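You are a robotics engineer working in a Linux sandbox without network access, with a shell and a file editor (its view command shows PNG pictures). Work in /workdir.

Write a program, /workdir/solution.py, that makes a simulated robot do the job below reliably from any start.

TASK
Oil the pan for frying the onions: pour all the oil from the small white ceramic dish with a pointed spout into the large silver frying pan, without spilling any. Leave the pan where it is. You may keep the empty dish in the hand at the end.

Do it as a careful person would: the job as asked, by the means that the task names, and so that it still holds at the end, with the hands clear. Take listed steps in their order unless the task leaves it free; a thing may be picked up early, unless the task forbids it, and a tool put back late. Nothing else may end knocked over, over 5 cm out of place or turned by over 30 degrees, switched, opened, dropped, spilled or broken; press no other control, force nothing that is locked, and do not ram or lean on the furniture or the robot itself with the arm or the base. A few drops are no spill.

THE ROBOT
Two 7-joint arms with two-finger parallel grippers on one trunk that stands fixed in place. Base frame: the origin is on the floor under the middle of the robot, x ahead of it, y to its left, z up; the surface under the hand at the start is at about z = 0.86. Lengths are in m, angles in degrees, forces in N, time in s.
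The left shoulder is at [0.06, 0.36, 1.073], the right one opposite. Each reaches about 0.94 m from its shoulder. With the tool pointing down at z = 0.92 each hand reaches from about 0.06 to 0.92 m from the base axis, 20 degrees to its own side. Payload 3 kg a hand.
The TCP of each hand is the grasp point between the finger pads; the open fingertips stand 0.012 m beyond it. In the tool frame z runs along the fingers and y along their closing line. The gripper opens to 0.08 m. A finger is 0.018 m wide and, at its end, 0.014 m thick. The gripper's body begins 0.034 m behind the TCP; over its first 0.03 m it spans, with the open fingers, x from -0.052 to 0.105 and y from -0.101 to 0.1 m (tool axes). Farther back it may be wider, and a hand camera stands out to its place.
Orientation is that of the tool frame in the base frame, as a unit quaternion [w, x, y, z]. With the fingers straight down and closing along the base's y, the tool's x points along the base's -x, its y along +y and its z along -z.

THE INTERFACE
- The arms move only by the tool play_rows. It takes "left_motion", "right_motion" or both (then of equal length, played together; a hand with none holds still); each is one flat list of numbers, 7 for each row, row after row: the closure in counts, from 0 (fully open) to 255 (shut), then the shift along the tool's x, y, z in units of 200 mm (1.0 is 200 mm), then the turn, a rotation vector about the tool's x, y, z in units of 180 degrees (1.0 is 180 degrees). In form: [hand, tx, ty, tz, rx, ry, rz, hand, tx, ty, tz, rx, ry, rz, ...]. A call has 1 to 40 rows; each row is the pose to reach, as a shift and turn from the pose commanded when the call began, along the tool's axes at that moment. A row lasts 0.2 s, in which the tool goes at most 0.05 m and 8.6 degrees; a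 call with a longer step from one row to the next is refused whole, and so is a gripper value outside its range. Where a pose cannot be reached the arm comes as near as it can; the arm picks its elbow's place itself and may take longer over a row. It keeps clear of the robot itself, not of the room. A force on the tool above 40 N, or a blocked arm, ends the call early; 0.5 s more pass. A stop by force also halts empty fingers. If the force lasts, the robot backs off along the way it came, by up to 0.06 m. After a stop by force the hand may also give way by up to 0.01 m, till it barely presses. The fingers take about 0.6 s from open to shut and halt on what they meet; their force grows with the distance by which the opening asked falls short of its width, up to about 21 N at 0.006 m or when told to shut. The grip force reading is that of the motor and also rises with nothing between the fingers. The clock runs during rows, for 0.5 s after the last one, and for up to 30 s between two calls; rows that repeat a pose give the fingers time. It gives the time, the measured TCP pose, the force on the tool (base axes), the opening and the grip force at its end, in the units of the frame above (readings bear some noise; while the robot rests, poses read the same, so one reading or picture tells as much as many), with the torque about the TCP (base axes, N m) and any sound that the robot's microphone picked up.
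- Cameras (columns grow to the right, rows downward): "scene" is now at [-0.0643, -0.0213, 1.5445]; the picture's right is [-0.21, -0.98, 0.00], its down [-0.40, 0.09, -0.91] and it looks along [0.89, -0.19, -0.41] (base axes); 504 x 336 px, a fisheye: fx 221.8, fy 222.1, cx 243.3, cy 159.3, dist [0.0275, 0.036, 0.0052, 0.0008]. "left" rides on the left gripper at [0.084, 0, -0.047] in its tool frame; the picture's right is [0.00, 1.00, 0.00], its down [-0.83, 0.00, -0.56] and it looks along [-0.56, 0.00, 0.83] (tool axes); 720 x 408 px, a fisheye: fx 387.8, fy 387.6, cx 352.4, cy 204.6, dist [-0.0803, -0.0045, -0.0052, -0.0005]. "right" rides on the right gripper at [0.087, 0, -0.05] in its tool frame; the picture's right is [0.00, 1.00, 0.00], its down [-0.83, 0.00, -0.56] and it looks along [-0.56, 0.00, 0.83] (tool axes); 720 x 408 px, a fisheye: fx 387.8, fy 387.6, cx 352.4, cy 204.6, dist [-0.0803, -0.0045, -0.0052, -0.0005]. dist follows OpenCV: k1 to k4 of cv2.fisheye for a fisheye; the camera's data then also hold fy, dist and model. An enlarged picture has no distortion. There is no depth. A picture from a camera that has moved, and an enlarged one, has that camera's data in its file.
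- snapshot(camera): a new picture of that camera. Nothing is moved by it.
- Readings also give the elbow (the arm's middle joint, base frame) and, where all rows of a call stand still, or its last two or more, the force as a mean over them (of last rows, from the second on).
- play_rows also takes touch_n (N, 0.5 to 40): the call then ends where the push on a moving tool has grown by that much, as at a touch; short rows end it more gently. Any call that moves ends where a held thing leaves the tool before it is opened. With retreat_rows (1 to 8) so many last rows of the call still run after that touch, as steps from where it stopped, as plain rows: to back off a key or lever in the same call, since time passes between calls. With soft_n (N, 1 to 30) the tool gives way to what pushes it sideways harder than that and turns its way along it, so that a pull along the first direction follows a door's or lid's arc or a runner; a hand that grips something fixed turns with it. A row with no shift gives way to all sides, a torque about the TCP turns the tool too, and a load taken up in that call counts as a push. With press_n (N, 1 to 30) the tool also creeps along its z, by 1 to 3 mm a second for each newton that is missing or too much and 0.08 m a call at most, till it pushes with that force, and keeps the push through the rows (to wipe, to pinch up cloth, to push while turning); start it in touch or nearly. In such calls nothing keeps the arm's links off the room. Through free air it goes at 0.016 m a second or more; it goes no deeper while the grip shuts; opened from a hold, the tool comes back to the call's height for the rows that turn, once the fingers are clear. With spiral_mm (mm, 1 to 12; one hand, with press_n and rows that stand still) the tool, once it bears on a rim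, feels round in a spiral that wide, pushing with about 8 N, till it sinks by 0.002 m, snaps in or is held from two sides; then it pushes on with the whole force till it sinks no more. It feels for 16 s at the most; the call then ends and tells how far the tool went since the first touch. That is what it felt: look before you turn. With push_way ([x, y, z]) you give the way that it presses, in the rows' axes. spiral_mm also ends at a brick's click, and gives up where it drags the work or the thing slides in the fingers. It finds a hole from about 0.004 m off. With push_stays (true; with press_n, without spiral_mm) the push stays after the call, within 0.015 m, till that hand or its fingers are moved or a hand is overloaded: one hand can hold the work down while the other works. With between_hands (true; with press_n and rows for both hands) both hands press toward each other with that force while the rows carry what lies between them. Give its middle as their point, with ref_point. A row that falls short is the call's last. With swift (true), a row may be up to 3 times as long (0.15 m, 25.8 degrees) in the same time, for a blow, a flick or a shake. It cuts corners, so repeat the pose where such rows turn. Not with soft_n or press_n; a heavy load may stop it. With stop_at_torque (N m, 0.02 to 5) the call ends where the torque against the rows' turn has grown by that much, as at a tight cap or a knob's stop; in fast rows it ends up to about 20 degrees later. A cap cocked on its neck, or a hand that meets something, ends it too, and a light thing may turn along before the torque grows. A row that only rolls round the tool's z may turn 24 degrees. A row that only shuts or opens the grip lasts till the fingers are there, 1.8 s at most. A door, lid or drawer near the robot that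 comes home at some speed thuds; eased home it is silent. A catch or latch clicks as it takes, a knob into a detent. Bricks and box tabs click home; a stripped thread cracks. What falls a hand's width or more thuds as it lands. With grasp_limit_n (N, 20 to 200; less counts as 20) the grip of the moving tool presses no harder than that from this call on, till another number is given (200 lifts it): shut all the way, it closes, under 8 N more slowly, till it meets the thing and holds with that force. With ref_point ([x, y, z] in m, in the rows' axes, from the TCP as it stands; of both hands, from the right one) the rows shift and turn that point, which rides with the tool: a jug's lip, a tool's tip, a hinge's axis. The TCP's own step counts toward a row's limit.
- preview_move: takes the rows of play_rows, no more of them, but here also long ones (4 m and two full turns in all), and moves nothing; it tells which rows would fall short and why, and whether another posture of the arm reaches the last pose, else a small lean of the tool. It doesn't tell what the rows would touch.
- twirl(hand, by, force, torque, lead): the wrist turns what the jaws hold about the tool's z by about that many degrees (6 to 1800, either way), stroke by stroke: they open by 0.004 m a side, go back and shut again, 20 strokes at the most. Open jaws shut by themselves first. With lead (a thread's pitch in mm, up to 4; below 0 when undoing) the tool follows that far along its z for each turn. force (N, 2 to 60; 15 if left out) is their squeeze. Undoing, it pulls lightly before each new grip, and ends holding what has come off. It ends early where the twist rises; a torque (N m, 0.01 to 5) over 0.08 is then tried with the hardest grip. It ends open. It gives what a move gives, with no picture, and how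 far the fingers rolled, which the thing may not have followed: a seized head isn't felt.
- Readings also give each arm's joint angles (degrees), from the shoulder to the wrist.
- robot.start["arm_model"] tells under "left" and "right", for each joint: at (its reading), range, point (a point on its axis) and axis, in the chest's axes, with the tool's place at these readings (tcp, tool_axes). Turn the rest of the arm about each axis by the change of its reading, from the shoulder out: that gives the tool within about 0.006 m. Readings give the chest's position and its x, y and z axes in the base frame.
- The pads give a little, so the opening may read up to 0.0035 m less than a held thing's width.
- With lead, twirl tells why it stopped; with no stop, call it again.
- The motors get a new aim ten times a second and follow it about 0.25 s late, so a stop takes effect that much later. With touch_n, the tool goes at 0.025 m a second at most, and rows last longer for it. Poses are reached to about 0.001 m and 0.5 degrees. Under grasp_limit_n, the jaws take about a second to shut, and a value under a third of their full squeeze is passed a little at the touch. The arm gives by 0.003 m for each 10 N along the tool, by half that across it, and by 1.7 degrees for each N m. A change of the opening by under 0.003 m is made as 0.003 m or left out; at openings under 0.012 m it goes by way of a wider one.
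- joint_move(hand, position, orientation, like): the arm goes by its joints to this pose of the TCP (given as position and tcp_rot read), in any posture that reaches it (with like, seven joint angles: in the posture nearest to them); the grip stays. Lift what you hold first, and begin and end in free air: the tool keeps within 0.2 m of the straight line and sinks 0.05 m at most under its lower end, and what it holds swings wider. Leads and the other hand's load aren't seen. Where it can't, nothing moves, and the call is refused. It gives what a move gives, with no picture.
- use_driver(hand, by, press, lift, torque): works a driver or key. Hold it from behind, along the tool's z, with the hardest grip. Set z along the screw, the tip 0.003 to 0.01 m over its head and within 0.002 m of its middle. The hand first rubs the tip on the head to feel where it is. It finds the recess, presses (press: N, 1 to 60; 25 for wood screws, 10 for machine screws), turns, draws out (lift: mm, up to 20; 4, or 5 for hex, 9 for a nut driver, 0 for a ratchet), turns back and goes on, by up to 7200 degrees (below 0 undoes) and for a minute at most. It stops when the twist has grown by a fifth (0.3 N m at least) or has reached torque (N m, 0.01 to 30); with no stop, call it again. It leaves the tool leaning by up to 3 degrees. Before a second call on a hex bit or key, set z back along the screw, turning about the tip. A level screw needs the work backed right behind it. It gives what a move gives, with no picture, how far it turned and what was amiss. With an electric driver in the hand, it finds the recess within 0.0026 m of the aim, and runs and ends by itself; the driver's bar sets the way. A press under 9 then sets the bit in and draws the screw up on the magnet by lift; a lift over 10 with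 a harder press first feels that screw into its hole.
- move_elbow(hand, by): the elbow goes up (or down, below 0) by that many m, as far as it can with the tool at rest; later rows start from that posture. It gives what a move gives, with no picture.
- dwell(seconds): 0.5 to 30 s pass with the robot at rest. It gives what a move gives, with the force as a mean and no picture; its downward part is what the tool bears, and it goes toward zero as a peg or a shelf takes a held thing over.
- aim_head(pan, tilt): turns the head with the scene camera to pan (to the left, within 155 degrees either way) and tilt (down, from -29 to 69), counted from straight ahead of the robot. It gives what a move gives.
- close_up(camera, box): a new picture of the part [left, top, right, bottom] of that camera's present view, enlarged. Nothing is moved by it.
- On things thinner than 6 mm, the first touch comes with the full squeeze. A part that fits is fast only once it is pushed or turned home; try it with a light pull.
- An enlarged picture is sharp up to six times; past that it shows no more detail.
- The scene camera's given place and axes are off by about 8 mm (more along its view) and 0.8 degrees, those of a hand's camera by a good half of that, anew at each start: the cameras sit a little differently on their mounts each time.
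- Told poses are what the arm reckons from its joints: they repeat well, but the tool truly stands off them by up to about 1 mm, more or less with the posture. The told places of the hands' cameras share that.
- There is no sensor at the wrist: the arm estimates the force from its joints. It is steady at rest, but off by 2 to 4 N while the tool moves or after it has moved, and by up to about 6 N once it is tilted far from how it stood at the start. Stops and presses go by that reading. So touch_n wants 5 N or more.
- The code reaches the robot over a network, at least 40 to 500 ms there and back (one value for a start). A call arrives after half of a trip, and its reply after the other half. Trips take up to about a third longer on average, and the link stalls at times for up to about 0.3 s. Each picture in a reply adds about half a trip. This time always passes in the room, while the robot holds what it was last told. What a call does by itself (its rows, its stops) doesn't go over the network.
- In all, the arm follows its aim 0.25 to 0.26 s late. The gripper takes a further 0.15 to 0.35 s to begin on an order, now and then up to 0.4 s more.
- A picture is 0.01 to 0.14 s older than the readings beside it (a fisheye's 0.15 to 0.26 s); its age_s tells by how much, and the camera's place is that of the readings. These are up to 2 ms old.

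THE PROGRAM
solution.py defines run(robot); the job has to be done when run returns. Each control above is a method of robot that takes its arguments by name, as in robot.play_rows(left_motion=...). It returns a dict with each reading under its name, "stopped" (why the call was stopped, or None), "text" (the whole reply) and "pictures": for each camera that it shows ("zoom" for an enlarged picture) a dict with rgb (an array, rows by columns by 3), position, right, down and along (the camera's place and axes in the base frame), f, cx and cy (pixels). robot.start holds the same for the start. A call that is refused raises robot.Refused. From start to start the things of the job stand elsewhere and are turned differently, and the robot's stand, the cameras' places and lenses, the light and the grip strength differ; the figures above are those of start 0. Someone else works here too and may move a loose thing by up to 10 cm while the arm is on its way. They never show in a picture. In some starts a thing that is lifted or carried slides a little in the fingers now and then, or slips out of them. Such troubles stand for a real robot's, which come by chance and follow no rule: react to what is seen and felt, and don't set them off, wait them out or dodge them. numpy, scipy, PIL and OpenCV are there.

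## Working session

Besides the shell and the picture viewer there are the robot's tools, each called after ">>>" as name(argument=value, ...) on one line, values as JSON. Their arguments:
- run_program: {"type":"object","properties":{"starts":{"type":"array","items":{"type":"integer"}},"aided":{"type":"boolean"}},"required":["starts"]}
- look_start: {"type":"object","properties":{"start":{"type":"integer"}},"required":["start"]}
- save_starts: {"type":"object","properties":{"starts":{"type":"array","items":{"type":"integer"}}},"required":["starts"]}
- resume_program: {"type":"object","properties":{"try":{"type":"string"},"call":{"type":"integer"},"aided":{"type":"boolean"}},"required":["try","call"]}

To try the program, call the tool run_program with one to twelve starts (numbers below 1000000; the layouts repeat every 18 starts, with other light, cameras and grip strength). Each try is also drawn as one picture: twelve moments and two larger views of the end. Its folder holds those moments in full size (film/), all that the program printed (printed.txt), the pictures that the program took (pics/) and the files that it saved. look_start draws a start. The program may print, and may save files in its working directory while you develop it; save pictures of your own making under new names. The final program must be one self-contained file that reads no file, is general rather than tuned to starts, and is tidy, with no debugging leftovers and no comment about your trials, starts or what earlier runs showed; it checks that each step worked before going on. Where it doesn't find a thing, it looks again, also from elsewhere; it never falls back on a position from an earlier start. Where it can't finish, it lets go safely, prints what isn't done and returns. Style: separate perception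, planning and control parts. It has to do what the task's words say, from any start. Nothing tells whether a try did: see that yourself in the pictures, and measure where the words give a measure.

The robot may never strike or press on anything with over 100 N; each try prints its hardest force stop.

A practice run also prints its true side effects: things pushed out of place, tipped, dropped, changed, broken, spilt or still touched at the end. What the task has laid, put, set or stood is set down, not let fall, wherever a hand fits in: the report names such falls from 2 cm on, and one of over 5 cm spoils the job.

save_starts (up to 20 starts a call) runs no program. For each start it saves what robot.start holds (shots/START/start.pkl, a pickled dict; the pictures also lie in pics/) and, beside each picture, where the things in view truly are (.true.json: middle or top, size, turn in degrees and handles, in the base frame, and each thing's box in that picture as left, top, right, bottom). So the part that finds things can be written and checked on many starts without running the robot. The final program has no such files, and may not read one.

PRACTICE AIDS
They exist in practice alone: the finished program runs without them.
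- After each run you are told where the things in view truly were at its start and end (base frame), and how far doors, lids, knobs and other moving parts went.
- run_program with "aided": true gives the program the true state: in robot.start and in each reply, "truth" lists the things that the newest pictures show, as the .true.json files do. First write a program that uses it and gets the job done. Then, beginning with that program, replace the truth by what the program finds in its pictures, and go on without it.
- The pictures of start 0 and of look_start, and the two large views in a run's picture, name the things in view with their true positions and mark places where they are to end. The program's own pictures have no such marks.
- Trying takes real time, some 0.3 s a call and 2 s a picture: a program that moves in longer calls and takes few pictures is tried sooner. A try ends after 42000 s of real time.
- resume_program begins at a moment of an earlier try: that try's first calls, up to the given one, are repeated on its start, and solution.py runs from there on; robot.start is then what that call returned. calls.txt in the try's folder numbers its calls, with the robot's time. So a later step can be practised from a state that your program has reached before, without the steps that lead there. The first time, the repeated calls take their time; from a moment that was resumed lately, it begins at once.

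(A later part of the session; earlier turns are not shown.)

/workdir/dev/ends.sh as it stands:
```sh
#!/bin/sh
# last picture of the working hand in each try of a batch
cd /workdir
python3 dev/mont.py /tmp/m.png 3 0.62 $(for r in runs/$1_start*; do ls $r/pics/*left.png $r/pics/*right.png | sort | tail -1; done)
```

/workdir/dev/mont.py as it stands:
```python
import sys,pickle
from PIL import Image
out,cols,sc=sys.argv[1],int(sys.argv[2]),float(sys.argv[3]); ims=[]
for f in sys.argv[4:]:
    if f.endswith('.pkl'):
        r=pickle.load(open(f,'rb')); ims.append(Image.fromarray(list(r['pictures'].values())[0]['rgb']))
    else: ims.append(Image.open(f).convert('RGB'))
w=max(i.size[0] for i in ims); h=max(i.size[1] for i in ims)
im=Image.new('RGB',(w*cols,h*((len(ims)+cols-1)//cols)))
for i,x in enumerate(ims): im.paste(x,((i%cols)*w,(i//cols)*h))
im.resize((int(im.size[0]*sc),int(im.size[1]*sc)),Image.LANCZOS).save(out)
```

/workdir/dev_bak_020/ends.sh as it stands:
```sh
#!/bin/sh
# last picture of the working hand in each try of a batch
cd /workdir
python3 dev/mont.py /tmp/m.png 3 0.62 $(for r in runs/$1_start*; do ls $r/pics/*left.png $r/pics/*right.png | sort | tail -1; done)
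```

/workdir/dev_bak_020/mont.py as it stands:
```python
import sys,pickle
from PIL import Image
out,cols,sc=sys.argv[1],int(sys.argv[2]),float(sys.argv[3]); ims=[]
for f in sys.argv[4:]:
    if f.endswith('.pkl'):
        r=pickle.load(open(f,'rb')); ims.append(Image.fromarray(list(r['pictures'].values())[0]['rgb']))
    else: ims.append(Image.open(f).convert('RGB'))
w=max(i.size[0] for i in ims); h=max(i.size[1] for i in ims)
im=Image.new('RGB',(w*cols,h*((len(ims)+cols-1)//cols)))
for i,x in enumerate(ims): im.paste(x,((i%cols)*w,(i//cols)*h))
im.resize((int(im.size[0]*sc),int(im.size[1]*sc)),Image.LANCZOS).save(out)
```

>>> run_program(starts=[1008,1009,1010,1011,1012,1013,1014,1015,1016])

```text
start 1008: the program ran to its end; ended at 76 s after 42 calls; force stops 0; side effects: none; picture: runs/021_start1008/film.png
truly, at the start (base frame, m): oil dish middle [0.463, 0.31, 0.88], turned -135.0 degrees; frying pan middle [0.639, -0.157, 0.905], turned 50.0 degrees; onion bowl middle [0.735, 0.345, 0.895], turned -78.0 degrees; tablespoon middle [0.527, 0.116, 0.869], turned 31.0 degrees
truly, at the end (base frame, m): oil dish middle [0.541, -0.202, 0.983], turned -151.0 degrees; frying pan middle [0.639, -0.157, 0.905], turned 50.0 degrees; oven temperature knob middle [0.382, -0.157, 0.811], turned to 0.0 degrees (shut 0.0, open 250.0); oven mode knob middle [0.382, -0.272, 0.811], turned to 0.0 degrees (shut 0.0, open 120.0); tablespoon middle [0.527, 0.116, 0.869], turned 31.0 degrees; front left ring knob middle [0.382, -0.388, 0.811], turned to 270.0 degrees (shut 270.0, open 0.0); top narrow drawer middle [0.6, 0.081, 0.735], slid to 0.0 (shut 0.0, open 0.38); back left ring knob middle [0.382, -0.46, 0.811], turned to 270.0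 degrees (shut 270.0, open 0.0); back right ring knob middle [0.382, -0.532, 0.811], turned to 270.0 degrees (shut 270.0, open 0.0); front right ring knob middle [0.382, -0.604, 0.811], turned to 270.0 degrees (shut 270.0, open 0.0); hood filter flap middle [0.684, -0.382, 1.551], turned to 0.2 degrees (shut 0.0, open 80.0); hood light button middle [0.503, -0.498, 1.607], slid to -0.0 (shut 0.0, open 0.004); hood fan button middle [0.503, -0.6, 1.607], slid to -0.0 (shut 0.0, open 0.004)
truly, parts that move: back left ring knob turns from 270 (shut) to 0 (open) degrees: 270 at the start, 270 to 270 on the way, 270 at the end; front left ring knob turns from 270 (shut) to 0 (open) degrees: 270 at the start, 270 to 270 on the way, 270 at the end; back right ring knob turns from 270 (shut) to 0 (open) degrees: 270 at the start, 270 to 270 on the way, 270 at the end; front right ring knob turns from 270 (shut) to 0 (open) degrees: 270 at the start, 270 to 270 on the way, 270 at the end; oven mode knob turns from 0 (shut) to 120 (open) degrees: 0 at the start, 0 to 0 on the way, 0 at the end; hood light button slides from 0 (shut) to 4 (open) mm: -0 at the start, -0 to -0 on the way, -0 at the end; hood filter flap turns from 0 (shut) to 80 (open) degrees: 0.2 at the start, 0.2 to 0.2 on the way, 0.2 at the end; hood fan button slides from 0 (shut) to 4 (open) mm: -0 at the start, -0 to -0 on the way, -0 at the end
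Done: the oil is in the pan, and the empty dish is in the left hand.

start 1009: the program ran to its end; ended at 69 s after 42 calls; force stops 0; side effects: none; picture: runs/021_start1009/film.png
truly, at the start (base frame, m): oil dish middle [0.454, 0.443, 0.88], turned -131.0 degrees; frying pan middle [0.589, -0.057, 0.905], turned 50.0 degrees; tablespoon middle [0.477, 0.216, 0.869], turned 31.0 degrees; hood filter flap middle [0.634, -0.282, 1.551], turned to 0.2 degrees (shut 0.0, open 80.0); onion bowl middle [0.685, 0.445, 0.895], turned -78.0 degrees
truly, at the end (base frame, m): oil dish middle [0.485, -0.097, 0.981], turned -125.0 degrees; frying pan middle [0.589, -0.057, 0.905], turned 50.0 degrees; oven temperature knob middle [0.332, -0.057, 0.811], turned to 0.0 degrees (shut 0.0, open 250.0); oven mode knob middle [0.332, -0.172, 0.811], turned to 0.0 degrees (shut 0.0, open 120.0); front left ring knob middle [0.332, -0.288, 0.811], turned to 270.0 degrees (shut 270.0, open 0.0); tablespoon middle [0.477, 0.216, 0.869], turned 31.0 degrees; top narrow drawer middle [0.55, 0.18, 0.735], slid to 0.0 (shut 0.0, open 0.38); back left ring knob middle [0.332, -0.36, 0.811], turned to 270.0 degrees (shut 270.0, open 0.0); hood filter flap middle [0.634, -0.282, 1.551], turned to 0.2 degrees (shut 0.0, open 80.0); back right ring knob middle [0.332, -0.432, 0.811], turned to 270.0 degrees (shut 270.0, open 0.0); front right ring knob middle [0.332, -0.504, 0.811], turned to 270.0 degrees (shut 270.0, open 0.0)
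truly, parts that move: hood filter flap turns from 0 (shut) to 80 (open) degrees: 0.2 at the start, 0.2 to 0.2 on the way, 0.2 at the end; back right ring knob turns from 270 (shut) to 0 (open) degrees: 270 at the start, 270 to 270 on the way, 270 at the end; front right ring knob turns from 270 (shut) to 0 (open) degrees: 270 at the start, 270 to 270 on the way, 270 at the end; back left ring knob turns from 270 (shut) to 0 (open) degrees: 270 at the start, 270 to 270 on the way, 270 at the end; front left ring knob turns from 270 (shut) to 0 (open) degrees: 270 at the start, 270 to 270 on the way, 270 at the end; hood fan button slides from 0 (shut) to 4 (open) mm: -0 at the start, -0 to -0 on the way, -0 at the end; hood light button slides from 0 (shut) to 4 (open) mm: -0 at the start, -0 to -0 on the way, -0 at the end; top narrow drawer slides from 0 (shut) to 380 (open) mm: 0 at the start, 0 to 0 on the way, 0 at the end
Done: the oil is in the pan, and the empty dish is in the left hand.

start 1010: the program ran to its end; ended at 62 s after 42 calls; force stops 0; side effects: none; picture: runs/021_start1010/film.png
truly, at the start (base frame, m): oil dish middle [0.446, 0.434, 0.88], turned -151.0 degrees; frying pan middle [0.639, -0.107, 0.905], turned 50.0 degrees; tablespoon middle [0.527, 0.166, 0.869], turned 31.0 degrees; hood filter flap middle [0.684, -0.332, 1.551], turned to 0.2 degrees (shut 0.0, open 80.0); onion bowl middle [0.735, 0.395, 0.895], turned -78.0 degrees
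truly, at the end (base frame, m): oil dish middle [0.535, -0.149, 0.981], turned -128.0 degrees; frying pan middle [0.639, -0.107, 0.905], turned 50.0 degrees; oven temperature knob middle [0.382, -0.107, 0.811], turned to 0.0 degrees (shut 0.0, open 250.0); oven mode knob middle [0.382, -0.222, 0.811], turned to 0.0 degrees (shut 0.0, open 120.0); front left ring knob middle [0.382, -0.338, 0.811], turned to 270.0 degrees (shut 270.0, open 0.0); tablespoon middle [0.527, 0.166, 0.869], turned 31.0 degrees; back left ring knob middle [0.382, -0.41, 0.811], turned to 270.0 degrees (shut 270.0, open 0.0); top narrow drawer middle [0.6, 0.131, 0.735], slid to 0.0 (shut 0.0, open 0.38); back right ring knob middle [0.382, -0.482, 0.811], turned to 270.0 degrees (shut 270.0, open 0.0); front right ring knob middle [0.382, -0.554, 0.811], turned to 270.0 degrees (shut 270.0, open 0.0); hood filter flap middle [0.684, -0.332, 1.551], turned to 0.2 degrees (shut 0.0, open 80.0); hood light button middle [0.503, -0.448, 1.607], slid to -0.0 (shut 0.0, open 0.004); hood fan button middle [0.503, -0.55, 1.607], slid to -0.0 (shut 0.0, open 0.004)
truly, parts that move: hood filter flap turns from 0 (shut) to 80 (open) degrees: 0.2 at the start, 0.2 to 0.2 on the way, 0.2 at the end; back right ring knob turns from 270 (shut) to 0 (open) degrees: 270 at the start, 270 to 270 on the way, 270 at the end; back left ring knob turns from 270 (shut) to 0 (open) degrees: 270 at the start, 270 to 270 on the way, 270 at the end; front right ring knob turns from 270 (shut) to 0 (open) degrees: 270 at the start, 270 to 270 on the way, 270 at the end; front left ring knob turns from 270 (shut) to 0 (open) degrees: 270 at the start, 270 to 270 on the way, 270 at the end; oven mode knob turns from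 0 (shut) to 120 (open) degrees: 0 at the start, 0 to 0 on the way, 0 at the end; hood light button slides from 0 (shut) to 4 (open) mm: -0 at the start, -0 to -0 on the way, -0 at the end; hood fan button slides from 0 (shut) to 4 (open) mm: -0 at the start, -0 to -0 on the way, -0 at the end
Done: the oil is in the pan, and the empty dish is in the left hand.

start 1011: the program ran to its end; ended at 69 s after 42 calls; force stops 0; side effects: none; picture: runs/021_start1011/film.png
truly, at the start (base frame, m): oil dish middle [0.513, 0.506, 0.88], turned -33.0 degrees; frying pan middle [0.639, -0.057, 0.905], turned 50.0 degrees; tablespoon middle [0.527, 0.216, 0.869], turned 31.0 degrees; hood filter flap middle [0.684, -0.282, 1.551], turned to 0.2 degrees (shut 0.0, open 80.0)
truly, at the end (base frame, m): oil dish middle [0.528, -0.103, 0.981], turned -147.0 degrees; frying pan middle [0.639, -0.057, 0.905], turned 50.0 degrees; oven temperature knob middle [0.382, -0.057, 0.811], turned to 0.0 degrees (shut 0.0, open 250.0); oven mode knob middle [0.382, -0.172, 0.811], turned to 0.0 degrees (shut 0.0, open 120.0); front left ring knob middle [0.382, -0.288, 0.811], turned to 270.0 degrees (shut 270.0, open 0.0); tablespoon middle [0.527, 0.216, 0.869], turned 31.0 degrees; top narrow drawer middle [0.6, 0.18, 0.735], slid to 0.0 (shut 0.0, open 0.38); back left ring knob middle [0.382, -0.36, 0.811], turned to 270.0 degrees (shut 270.0, open 0.0); back right ring knob middle [0.382, -0.432, 0.811], turned to 270.0 degrees (shut 270.0, open 0.0); hood filter flap middle [0.684, -0.282, 1.551], turned to 0.2 degrees (shut 0.0, open 80.0); front right ring knob middle [0.382, -0.504, 0.811], turned to 270.0 degrees (shut 270.0, open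 0.0); hood light button middle [0.503, -0.398, 1.607], slid to -0.0 (shut 0.0, open 0.004); hood fan button middle [0.503, -0.5, 1.607], slid to -0.0 (shut 0.0, open 0.004)
truly, parts that move: hood filter flap turns from 0 (shut) to 80 (open) degrees: 0.2 at the start, 0.2 to 0.2 on the way, 0.2 at the end; back right ring knob turns from 270 (shut) to 0 (open) degrees: 270 at the start, 270 to 270 on the way, 270 at the end; front right ring knob turns from 270 (shut) to 0 (open) degrees: 270 at the start, 270 to 270 on the way, 270 at the end; back left ring knob turns from 270 (shut) to 0 (open) degrees: 270 at the start, 270 to 270 on the way, 270 at the end; front left ring knob turns from 270 (shut) to 0 (open) degrees: 270 at the start, 270 to 270 on the way, 270 at the end; hood fan button slides from 0 (shut) to 4 (open) mm: -0 at the start, -0 to -0 on the way, -0 at the end; hood light button slides from 0 (shut) to 4 (open) mm: -0 at the start, -0 to -0 on the way, -0 at the end; kitchen scale tare button slides from 0 (shut) to 2 (open) mm: -0 at the start, -0 to -0 on the way, -0 at the end
Done: the oil is in the pan, and the empty dish is in the left hand.

start 1012: the program ran to its end; ended at 151 s after 98 calls; force stops 0; side effects: none; picture: runs/021_start1012/film.png
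truly, at the start (base frame, m): oil dish middle [0.502, 0.365, 0.88], turned -33.0 degrees; frying pan middle [0.689, -0.107, 0.905], turned 50.0 degrees; oven temperature knob middle [0.432, -0.107, 0.811], turned to 0.0 degrees (shut 0.0, open 250.0); oven mode knob middle [0.432, -0.222, 0.811], turned to 0.0 degrees (shut 0.0, open 120.0); tablespoon middle [0.577, 0.166, 0.869], turned 31.0 degrees
truly, at the end (base frame, m): oil dish middle [0.58, -0.148, 0.982], turned -137.0 degrees; frying pan middle [0.689, -0.107, 0.905], turned 50.0 degrees; oven temperature knob middle [0.432, -0.107, 0.811], turned to 0.0 degrees (shut 0.0, open 250.0); oven mode knob middle [0.432, -0.222, 0.811], turned to 0.0 degrees (shut 0.0, open 120.0); front left ring knob middle [0.432, -0.338, 0.811], turned to 270.0 degrees (shut 270.0, open 0.0); tablespoon middle [0.577, 0.166, 0.869], turned 31.0 degrees; top narrow drawer middle [0.65, 0.131, 0.735], slid to 0.0 (shut 0.0, open 0.38); back left ring knob middle [0.432, -0.41, 0.811], turned to 270.0 degrees (shut 270.0, open 0.0); back right ring knob middle [0.432, -0.482, 0.811], turned to 270.0 degrees (shut 270.0, open 0.0); front right ring knob middle [0.432, -0.554, 0.811], turned to 270.0 degrees (shut 270.0, open 0.0); hood filter flap middle [0.734, -0.332, 1.551], turned to 0.2 degrees (shut 0.0, open 80.0); hood light button middle [0.553, -0.448, 1.607], slid to -0.0 (shut 0.0, open 0.004); hood fan button middle [0.553, -0.55, 1.607], slid to -0.0 (shut 0.0, open 0.004)
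truly, parts that move: oven temperature knob turns from 0 (shut) to 250 (open) degrees: 0 at the start, 0 to 0 on the way, 0 at the end; oven mode knob turns from 0 (shut) to 120 (open) degrees: 0 at the start, 0 to 0 on the way, 0 at the end; back right ring knob turns from 270 (shut) to 0 (open) degrees: 270 at the start, 270 to 270 on the way, 270 at the end; back left ring knob turns from 270 (shut) to 0 (open) degrees: 270 at the start, 270 to 270 on the way, 270 at the end; front right ring knob turns from 270 (shut) to 0 (open) degrees: 270 at the start, 270 to 270 on the way, 270 at the end; front left ring knob turns from 270 (shut) to 0 (open) degrees: 270 at the start, 270 to 270 on the way, 270 at the end; hood filter flap turns from 0 (shut) to 80 (open) degrees: 0.2 at the start, 0.2 to 0.2 on the way, 0.2 at the end; hood light button slides from 0 (shut) to 4 (open) mm: -0 at the start, -0 to -0 on the way, -0 at the end
Starting again: the dish slid in the fingers and was set down for a better grip.
Starting again: the dish slid in the fingers and was set down for a better grip.
Done: the oil is in the pan, and the empty dish is in the left hand.

start 1013: the program ran to its end; ended at 68 s after 42 calls; force stops 0; side effects: none; picture: runs/021_start1013/film.png
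truly, at the start (base frame, m): oil dish middle [0.455, 0.488, 0.88], turned -135.0 degrees; frying pan middle [0.639, -0.057, 0.905], turned 50.0 degrees
truly, at the end (base frame, m): oil dish middle [0.526, -0.114, 0.981], turned -145.0 degrees; frying pan middle [0.639, -0.057, 0.905], turned 50.0 degrees; oven temperature knob middle [0.382, -0.057, 0.811], turned to 0.0 degrees (shut 0.0, open 250.0); oven mode knob middle [0.382, -0.172, 0.811], turned to 0.0 degrees (shut 0.0, open 120.0); front left ring knob middle [0.382, -0.288, 0.811], turned to 270.0 degrees (shut 270.0, open 0.0); tablespoon middle [0.527, 0.216, 0.869], turned 31.0 degrees; back left ring knob middle [0.382, -0.36, 0.811], turned to 270.0 degrees (shut 270.0, open 0.0); top narrow drawer middle [0.6, 0.18, 0.735], slid to 0.0 (shut 0.0, open 0.38); back right ring knob middle [0.382, -0.432, 0.811], turned to 270.0 degrees (shut 270.0, open 0.0); front right ring knob middle [0.382, -0.504, 0.811], turned to 270.0 degrees (shut 270.0, open 0.0); hood filter flap middle [0.684, -0.282, 1.551], turned to 0.2 degrees (shut 0.0, open 80.0); hood fan button middle [0.503, -0.5, 1.607], slid to -0.0 (shut 0.0, open 0.004); hood light button middle [0.503, -0.398, 1.607], slid to -0.0 (shut 0.0, open 0.004)
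truly, parts that move: back right ring knob turns from 270 (shut) to 0 (open) degrees: 270 at the start, 270 to 270 on the way, 270 at the end; front right ring knob turns from 270 (shut) to 0 (open) degrees: 270 at the start, 270 to 270 on the way, 270 at the end; back left ring knob turns from 270 (shut) to 0 (open) degrees: 270 at the start, 270 to 270 on the way, 270 at the end; front left ring knob turns from 270 (shut) to 0 (open) degrees: 270 at the start, 270 to 270 on the way, 270 at the end; hood fan button slides from 0 (shut) to 4 (open) mm: -0 at the start, -0 to -0 on the way, -0 at the end; hood light button slides from 0 (shut) to 4 (open) mm: -0 at the start, -0 to -0 on the way, -0 at the end; hood filter flap turns from 0 (shut) to 80 (open) degrees: 0.2 at the start, 0.2 to 0.2 on the way, 0.2 at the end; kitchen scale tare button slides from 0 (shut) to 2 (open) mm: -0 at the start, -0 to -0 on the way, -0 at the end
Done: the oil is in the pan, and the empty dish is in the left hand.

start 1014: the program ran to its end; ended at 63 s after 42 calls; force stops 0; side effects: none; picture: runs/021_start1014/film.png
truly, at the start (base frame, m): oil dish middle [0.466, 0.456, 0.88], turned -97.0 degrees; frying pan middle [0.639, -0.057, 0.905], turned 50.0 degrees; tablespoon middle [0.527, 0.216, 0.869], turned 31.0 degrees; onion bowl middle [0.735, 0.445, 0.895], turned -78.0 degrees
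truly, at the end (base frame, m): oil dish middle [0.534, -0.112, 0.979], turned -132.0 degrees; frying pan middle [0.639, -0.057, 0.905], turned 50.0 degrees; oven temperature knob middle [0.382, -0.057, 0.811], turned to 0.0 degrees (shut 0.0, open 250.0); oven mode knob middle [0.382, -0.172, 0.811], turned to 0.0 degrees (shut 0.0, open 120.0); front left ring knob middle [0.382, -0.288, 0.811], turned to 270.0 degrees (shut 270.0, open 0.0); tablespoon middle [0.527, 0.216, 0.869], turned 31.0 degrees; back left ring knob middle [0.382, -0.36, 0.811], turned to 270.0 degrees (shut 270.0, open 0.0); top narrow drawer middle [0.6, 0.181, 0.735], slid to 0.0 (shut 0.0, open 0.38); back right ring knob middle [0.382, -0.432, 0.811], turned to 270.0 degrees (shut 270.0, open 0.0); front right ring knob middle [0.382, -0.504, 0.811], turned to 270.0 degrees (shut 270.0, open 0.0); hood filter flap middle [0.684, -0.282, 1.551], turned to 0.2 degrees (shut 0.0, open 80.0); hood fan button middle [0.503, -0.5, 1.607], slid to -0.0 (shut 0.0, open 0.004); hood light button middle [0.503, -0.398, 1.607], slid to -0.0 (shut 0.0, open 0.004)
truly, parts that move: back right ring knob turns from 270 (shut) to 0 (open) degrees: 270 at the start, 270 to 270 on the way, 270 at the end; front right ring knob turns from 270 (shut) to 0 (open) degrees: 270 at the start, 270 to 270 on the way, 270 at the end; back left ring knob turns from 270 (shut) to 0 (open) degrees: 270 at the start, 270 to 270 on the way, 270 at the end; front left ring knob turns from 270 (shut) to 0 (open) degrees: 270 at the start, 270 to 270 on the way, 270 at the end; hood fan button slides from 0 (shut) to 4 (open) mm: -0 at the start, -0 to -0 on the way, -0 at the end; hood light button slides from 0 (shut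) to 4 (open) mm: -0 at the start, -0 to -0 on the way, -0 at the end; hood filter flap turns from 0 (shut) to 80 (open) degrees: 0.2 at the start, 0.2 to 0.2 on the way, 0.2 at the end; top narrow drawer slides from 0 (shut) to 380 (open) mm: 0 at the start, 0 to 0 on the way, 0 at the end
Done: the oil is in the pan, and the empty dish is in the left hand.

start 1015: the program ran to its end; ended at 67 s after 42 calls; force stops 0; side effects: none; picture: runs/021_start1015/film.png
truly, at the start (base frame, m): oil dish middle [0.542, 0.411, 0.88], turned 66.0 degrees; frying pan middle [0.689, -0.157, 0.905], turned 50.0 degrees; onion bowl middle [0.785, 0.345, 0.895], turned -78.0 degrees; aubergine bowl middle [0.8, 0.535, 0.903], turned -90.0 degrees; tablespoon middle [0.577, 0.116, 0.869], turned 31.0 degrees
truly, at the end (base frame, m): oil dish middle [0.587, -0.203, 0.981], turned -159.0 degrees; frying pan middle [0.689, -0.157, 0.905], turned 50.0 degrees; oven temperature knob middle [0.432, -0.157, 0.811], turned to 0.0 degrees (shut 0.0, open 250.0); oven mode knob middle [0.432, -0.272, 0.811], turned to 0.0 degrees (shut 0.0, open 120.0); tablespoon middle [0.577, 0.116, 0.869], turned 31.0 degrees; front left ring knob middle [0.432, -0.388, 0.811], turned to 270.0 degrees (shut 270.0, open 0.0); top narrow drawer middle [0.65, 0.08, 0.735], slid to 0.0 (shut 0.0, open 0.38); back left ring knob middle [0.432, -0.46, 0.811], turned to 270.0 degrees (shut 270.0, open 0.0); back right ring knob middle [0.432, -0.532, 0.811], turned to 270.0 degrees (shut 270.0, open 0.0); front right ring knob middle [0.432, -0.604, 0.811], turned to 270.0 degrees (shut 270.0, open 0.0); hood filter flap middle [0.734, -0.382, 1.551], turned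 to 0.2 degrees (shut 0.0, open 80.0); hood light button middle [0.553, -0.498, 1.607], slid to -0.0 (shut 0.0, open 0.004); hood fan button middle [0.553, -0.6, 1.607], slid to -0.0 (shut 0.0, open 0.004)
truly, parts that move: back left ring knob turns from 270 (shut) to 0 (open) degrees: 270 at the start, 270 to 270 on the way, 270 at the end; front left ring knob turns from 270 (shut) to 0 (open) degrees: 270 at the start, 270 to 270 on the way, 270 at the end; back right ring knob turns from 270 (shut) to 0 (open) degrees: 270 at the start, 270 to 270 on the way, 270 at the end; front right ring knob turns from 270 (shut) to 0 (open) degrees: 270 at the start, 270 to 270 on the way, 270 at the end; oven mode knob turns from 0 (shut) to 120 (open) degrees: 0 at the start, 0 to 0 on the way, 0 at the end; hood filter flap turns from 0 (shut) to 80 (open) degrees: 0.2 at the start, 0.2 to 0.2 on the way, 0.2 at the end; hood light button slides from 0 (shut) to 4 (open) mm: -0 at the start, -0 to -0 on the way, -0 at the end; hood fan button slides from 0 (shut) to 4 (open) mm: -0 at the start, -0 to -0 on the way, -0 at the end
Done: the oil is in the pan, and the empty dish is in the left hand.

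start 1016: the program ran to its end; ended at 93 s after 65 calls; force stops 0; side effects: none; picture: runs/021_start1016/film.png
truly, at the start (base frame, m): oil dish middle [0.472, 0.357, 0.88], turned -107.0 degrees; frying pan middle [0.589, -0.107, 0.905], turned 50.0 degrees; hood filter flap middle [0.634, -0.332, 1.551], turned to 0.2 degrees (shut 0.0, open 80.0); tablespoon middle [0.477, 0.166, 0.869], turned 31.0 degrees; onion bowl middle [0.685, 0.395, 0.895], turned -78.0 degrees
truly, at the end (base frame, m): oil dish middle [0.486, -0.153, 0.982], turned -145.0 degrees; frying pan middle [0.589, -0.107, 0.905], turned 50.0 degrees; oven temperature knob middle [0.332, -0.107, 0.811], turned to 0.0 degrees (shut 0.0, open 250.0); oven mode knob middle [0.332, -0.222, 0.811], turned to 0.0 degrees (shut 0.0, open 120.0); tablespoon middle [0.508, 0.132, 0.869], turned 1.0 degrees; front left ring knob middle [0.332, -0.338, 0.811], turned to 270.0 degrees (shut 270.0, open 0.0); top narrow drawer middle [0.55, 0.13, 0.735], slid to 0.0 (shut 0.0, open 0.38); back left ring knob middle [0.332, -0.41, 0.811], turned to 270.0 degrees (shut 270.0, open 0.0); back right ring knob middle [0.332, -0.482, 0.811], turned to 270.0 degrees (shut 270.0, open 0.0); front right ring knob middle [0.332, -0.554, 0.811], turned to 270.0 degrees (shut 270.0, open 0.0); hood filter flap middle [0.634, -0.332, 1.551], turned to 0.2 degrees (shut 0.0, open 80.0); hood light button middle [0.453, -0.448, 1.607], slid to -0.0 (shut 0.0, open 0.004); hood fan button middle [0.453, -0.55, 1.607], slid to -0.0 (shut 0.0, open 0.004)
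truly, parts that move: hood filter flap turns from 0 (shut) to 80 (open) degrees: 0.2 at the start, 0.2 to 0.2 on the way, 0.2 at the end; back right ring knob turns from 270 (shut) to 0 (open) degrees: 270 at the start, 270 to 270 on the way, 270 at the end; back left ring knob turns from 270 (shut) to 0 (open) degrees: 270 at the start, 270 to 270 on the way, 270 at the end; front right ring knob turns from 270 (shut) to 0 (open) degrees: 270 at the start, 270 to 270 on the way, 270 at the end; front left ring knob turns from 270 (shut) to 0 (open) degrees: 270 at the start, 270 to 270 on the way, 270 at the end; oven mode knob turns from 0 (shut) to 120 (open) degrees: 0 at the start, 0 to 0 on the way, 0 at the end; hood light button slides from 0 (shut) to 4 (open) mm: -0 at the start, -0 to -0 on the way, -0 at the end; hood fan button slides from 0 (shut) to 4 (open) mm: -0 at the start, -0 to -0 on the way, -0 at the end
Starting again: the dish slipped out of the fingers.
Done: the oil is in the pan, and the empty dish is in the left hand.
```

```bash
cd /workdir && ls runs/021_start1016 runs/021_start1016/pics runs/021_start1016/film | head -90 && cut -c1-170 runs/021_start1016/calls.txt; cat runs/021_start1016/printed.txt; sh dev/ends.sh 021
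```

```text
runs/021_start1016:
calls.txt
film
film.png
pics
printed.txt
solution.py

runs/021_start1016/film:
00_0s.png
01_4s.png
02_16s.png
03_21s.png
04_33s.png
05_39s.png
06_50s.png
07_56s.png
08_69s.png
09_75s.png
10_93s.png
11_93s.png

runs/021_start1016/pics:
000_left.json
000_left.png
000_right.json
000_right.png
000_scene.json
000_scene.png
003_scene.json
003_scene.png
005_right.json
005_right.png
008_left.json
008_left.png
010_left.json
010_left.png
013_left.json
013_left.png
015_left.json
015_left.png
016_right.json
016_right.png
019_left.json
019_left.png
022_left.json
022_left.png
024_left.json
024_left.png
026_right.json
026_right.png
029_left.json
029_left.png
030_right.json
030_right.png
037_left.json
037_left.png
039_left.json
039_left.png
042_left.json
042_left.png
044_left.json
044_left.png
045_right.json
045_right.png
048_left.json
048_left.png
051_left.json
051_left.png
053_left.json
053_left.png
055_right.json
055_right.png
058_left.json
058_left.png
059_right.json
059_right.png
061_left.json
061_left.png
062_right.json
062_right.png
065_left.json
065_left.png
066_right.json
066_right.png
068_left.json
068_left.png
069_right.json
069_right.png
071_left.json
1 3.0 s play_rows
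2 4.2 s aim_head
3 4.3 s snapshot
4 8.2 s play_rows
5 8.2 s snapshot
6 10.1 s play_rows
7 10.2 s snapshot
8 12.9 s play_rows
9 12.9 s snapshot
10 15.7 s play_rows
11 15.8 s snapshot
12 19.9 s play_rows
13 19.9 s snapshot
14 21.4 s snapshot
15 25.3 s play_rows
16 25.4 s snapshot
17 27.5 s play_rows
18 27.5 s snapshot
19 29.4 s play_rows
20 29.5 s snapshot
21 31.4 s play_rows
22 31.4 s snapshot
23 33.4 s play_rows
24 33.5 s snapshot
25 33.7 s snapshot
26 37.0 s play_rows
27 38.7 s play_rows
28 40.3 s play_rows
29 44.7 s play_rows
30 44.7 s snapshot
31 47.7 s play_rows
32 47.8 s snapshot
33 50.4 s play_rows
34 50.4 s snapshot
35 54.6 s play_rows
36 54.6 s snapshot
37 56.3 s snapshot
38 60.4 s play_rows
39 60.5 s snapshot
40 62.5 s play_rows
41 62.6 s snapshot
42 64.5 s play_rows
43 64.5 s snapshot
44 66.4 s play_rows
45 66.5 s snapshot
46 68.5 s play_rows
47 68.6 s snapshot
48 68.9 s snapshot
49 71.5 s play_rows
50 71.5 s snapshot
51 71.8 s snapshot
52 74.9 s play_rows
53 74.9 s snapshot
54 75.2 s snapshot
55 77.6 s play_rows
56 77.7 s snapshot
57 77.9 s snapshot
58 79.7 s play_rows
59 79.8 s snapshot
60 86.3 s play_rows
61 86.4 s snapshot
62 90.8 s play_rows
63 90.9 s snapshot
64 93.2 s play_rows
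65 93.3 s snapshot
Starting again: the dish slipped out of the fingers.
Done: the oil is in the pan, and the empty dish is in the left hand.
```

View /workdir/runs/021_start1016/film.png

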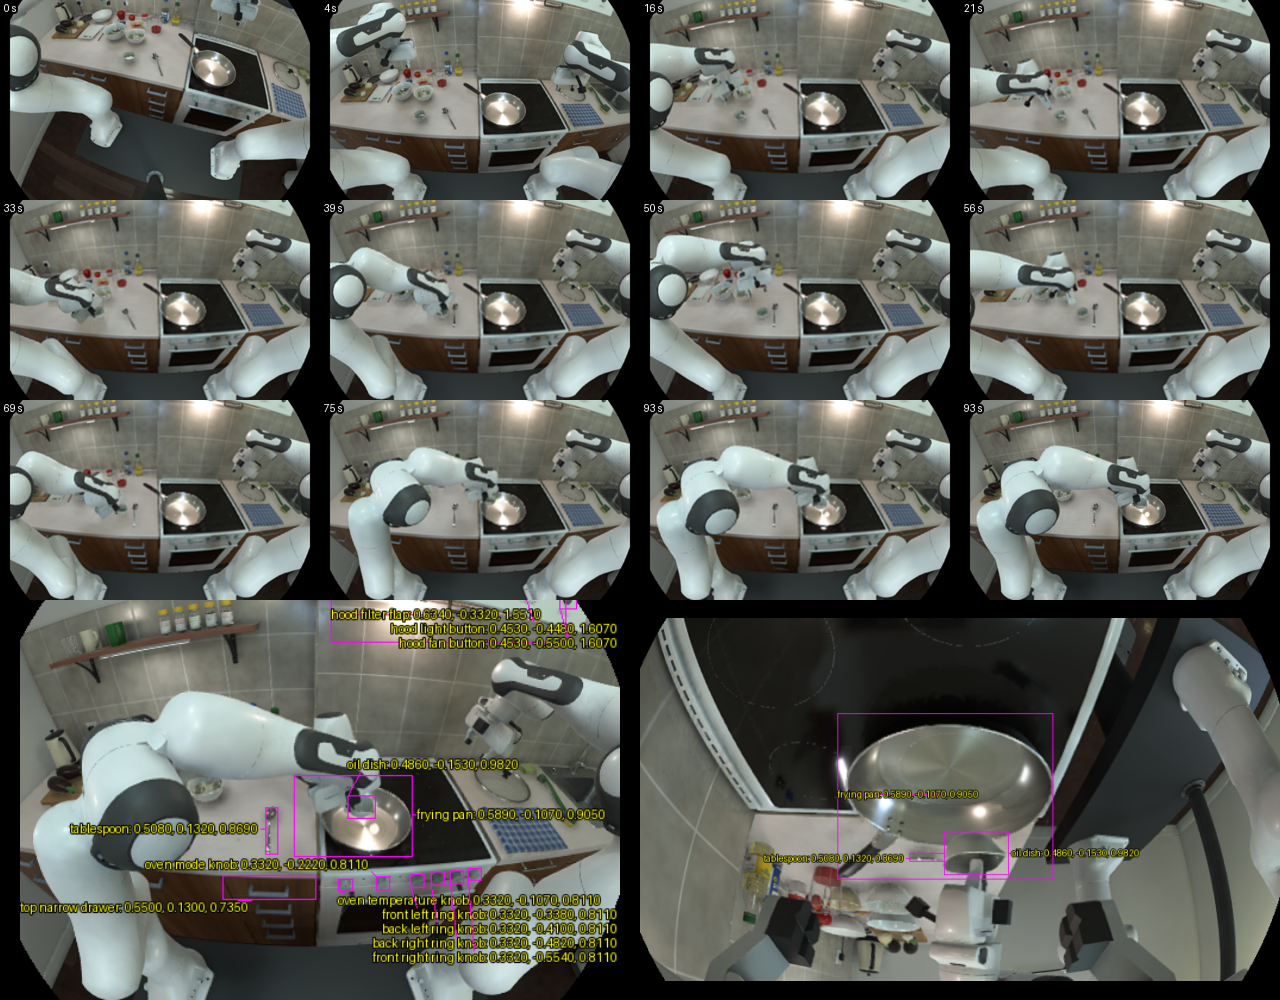

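```bash
cd /workdir && cp /tmp/m.png /tmp/ends021.png; r=runs/021_start1016/pics; python3 dev/mont.py /tmp/m2.png 2 1.0 $r/029_left.png $r/037_left.png $r/042_left.png $r/044_left.png $r/048_left.png $r/061_left.png; cat $r/029_left.json | head -c 600
```

```text
{"position": [0.4847, 0.4624, 0.9607], "right": [0.8349, -0.5187, 0.1842], "down": [-0.4876, -0.5415, 0.6848], "along": [-0.2554, -0.6615, -0.705], "f": 387.8, "cx": 352.4, "cy": 204.6, "fy": 387.6, "dist": [-0.0803, -0.0045, -0.0052, -0.0005], "model": "fisheye", "age_s": 0.198}
```

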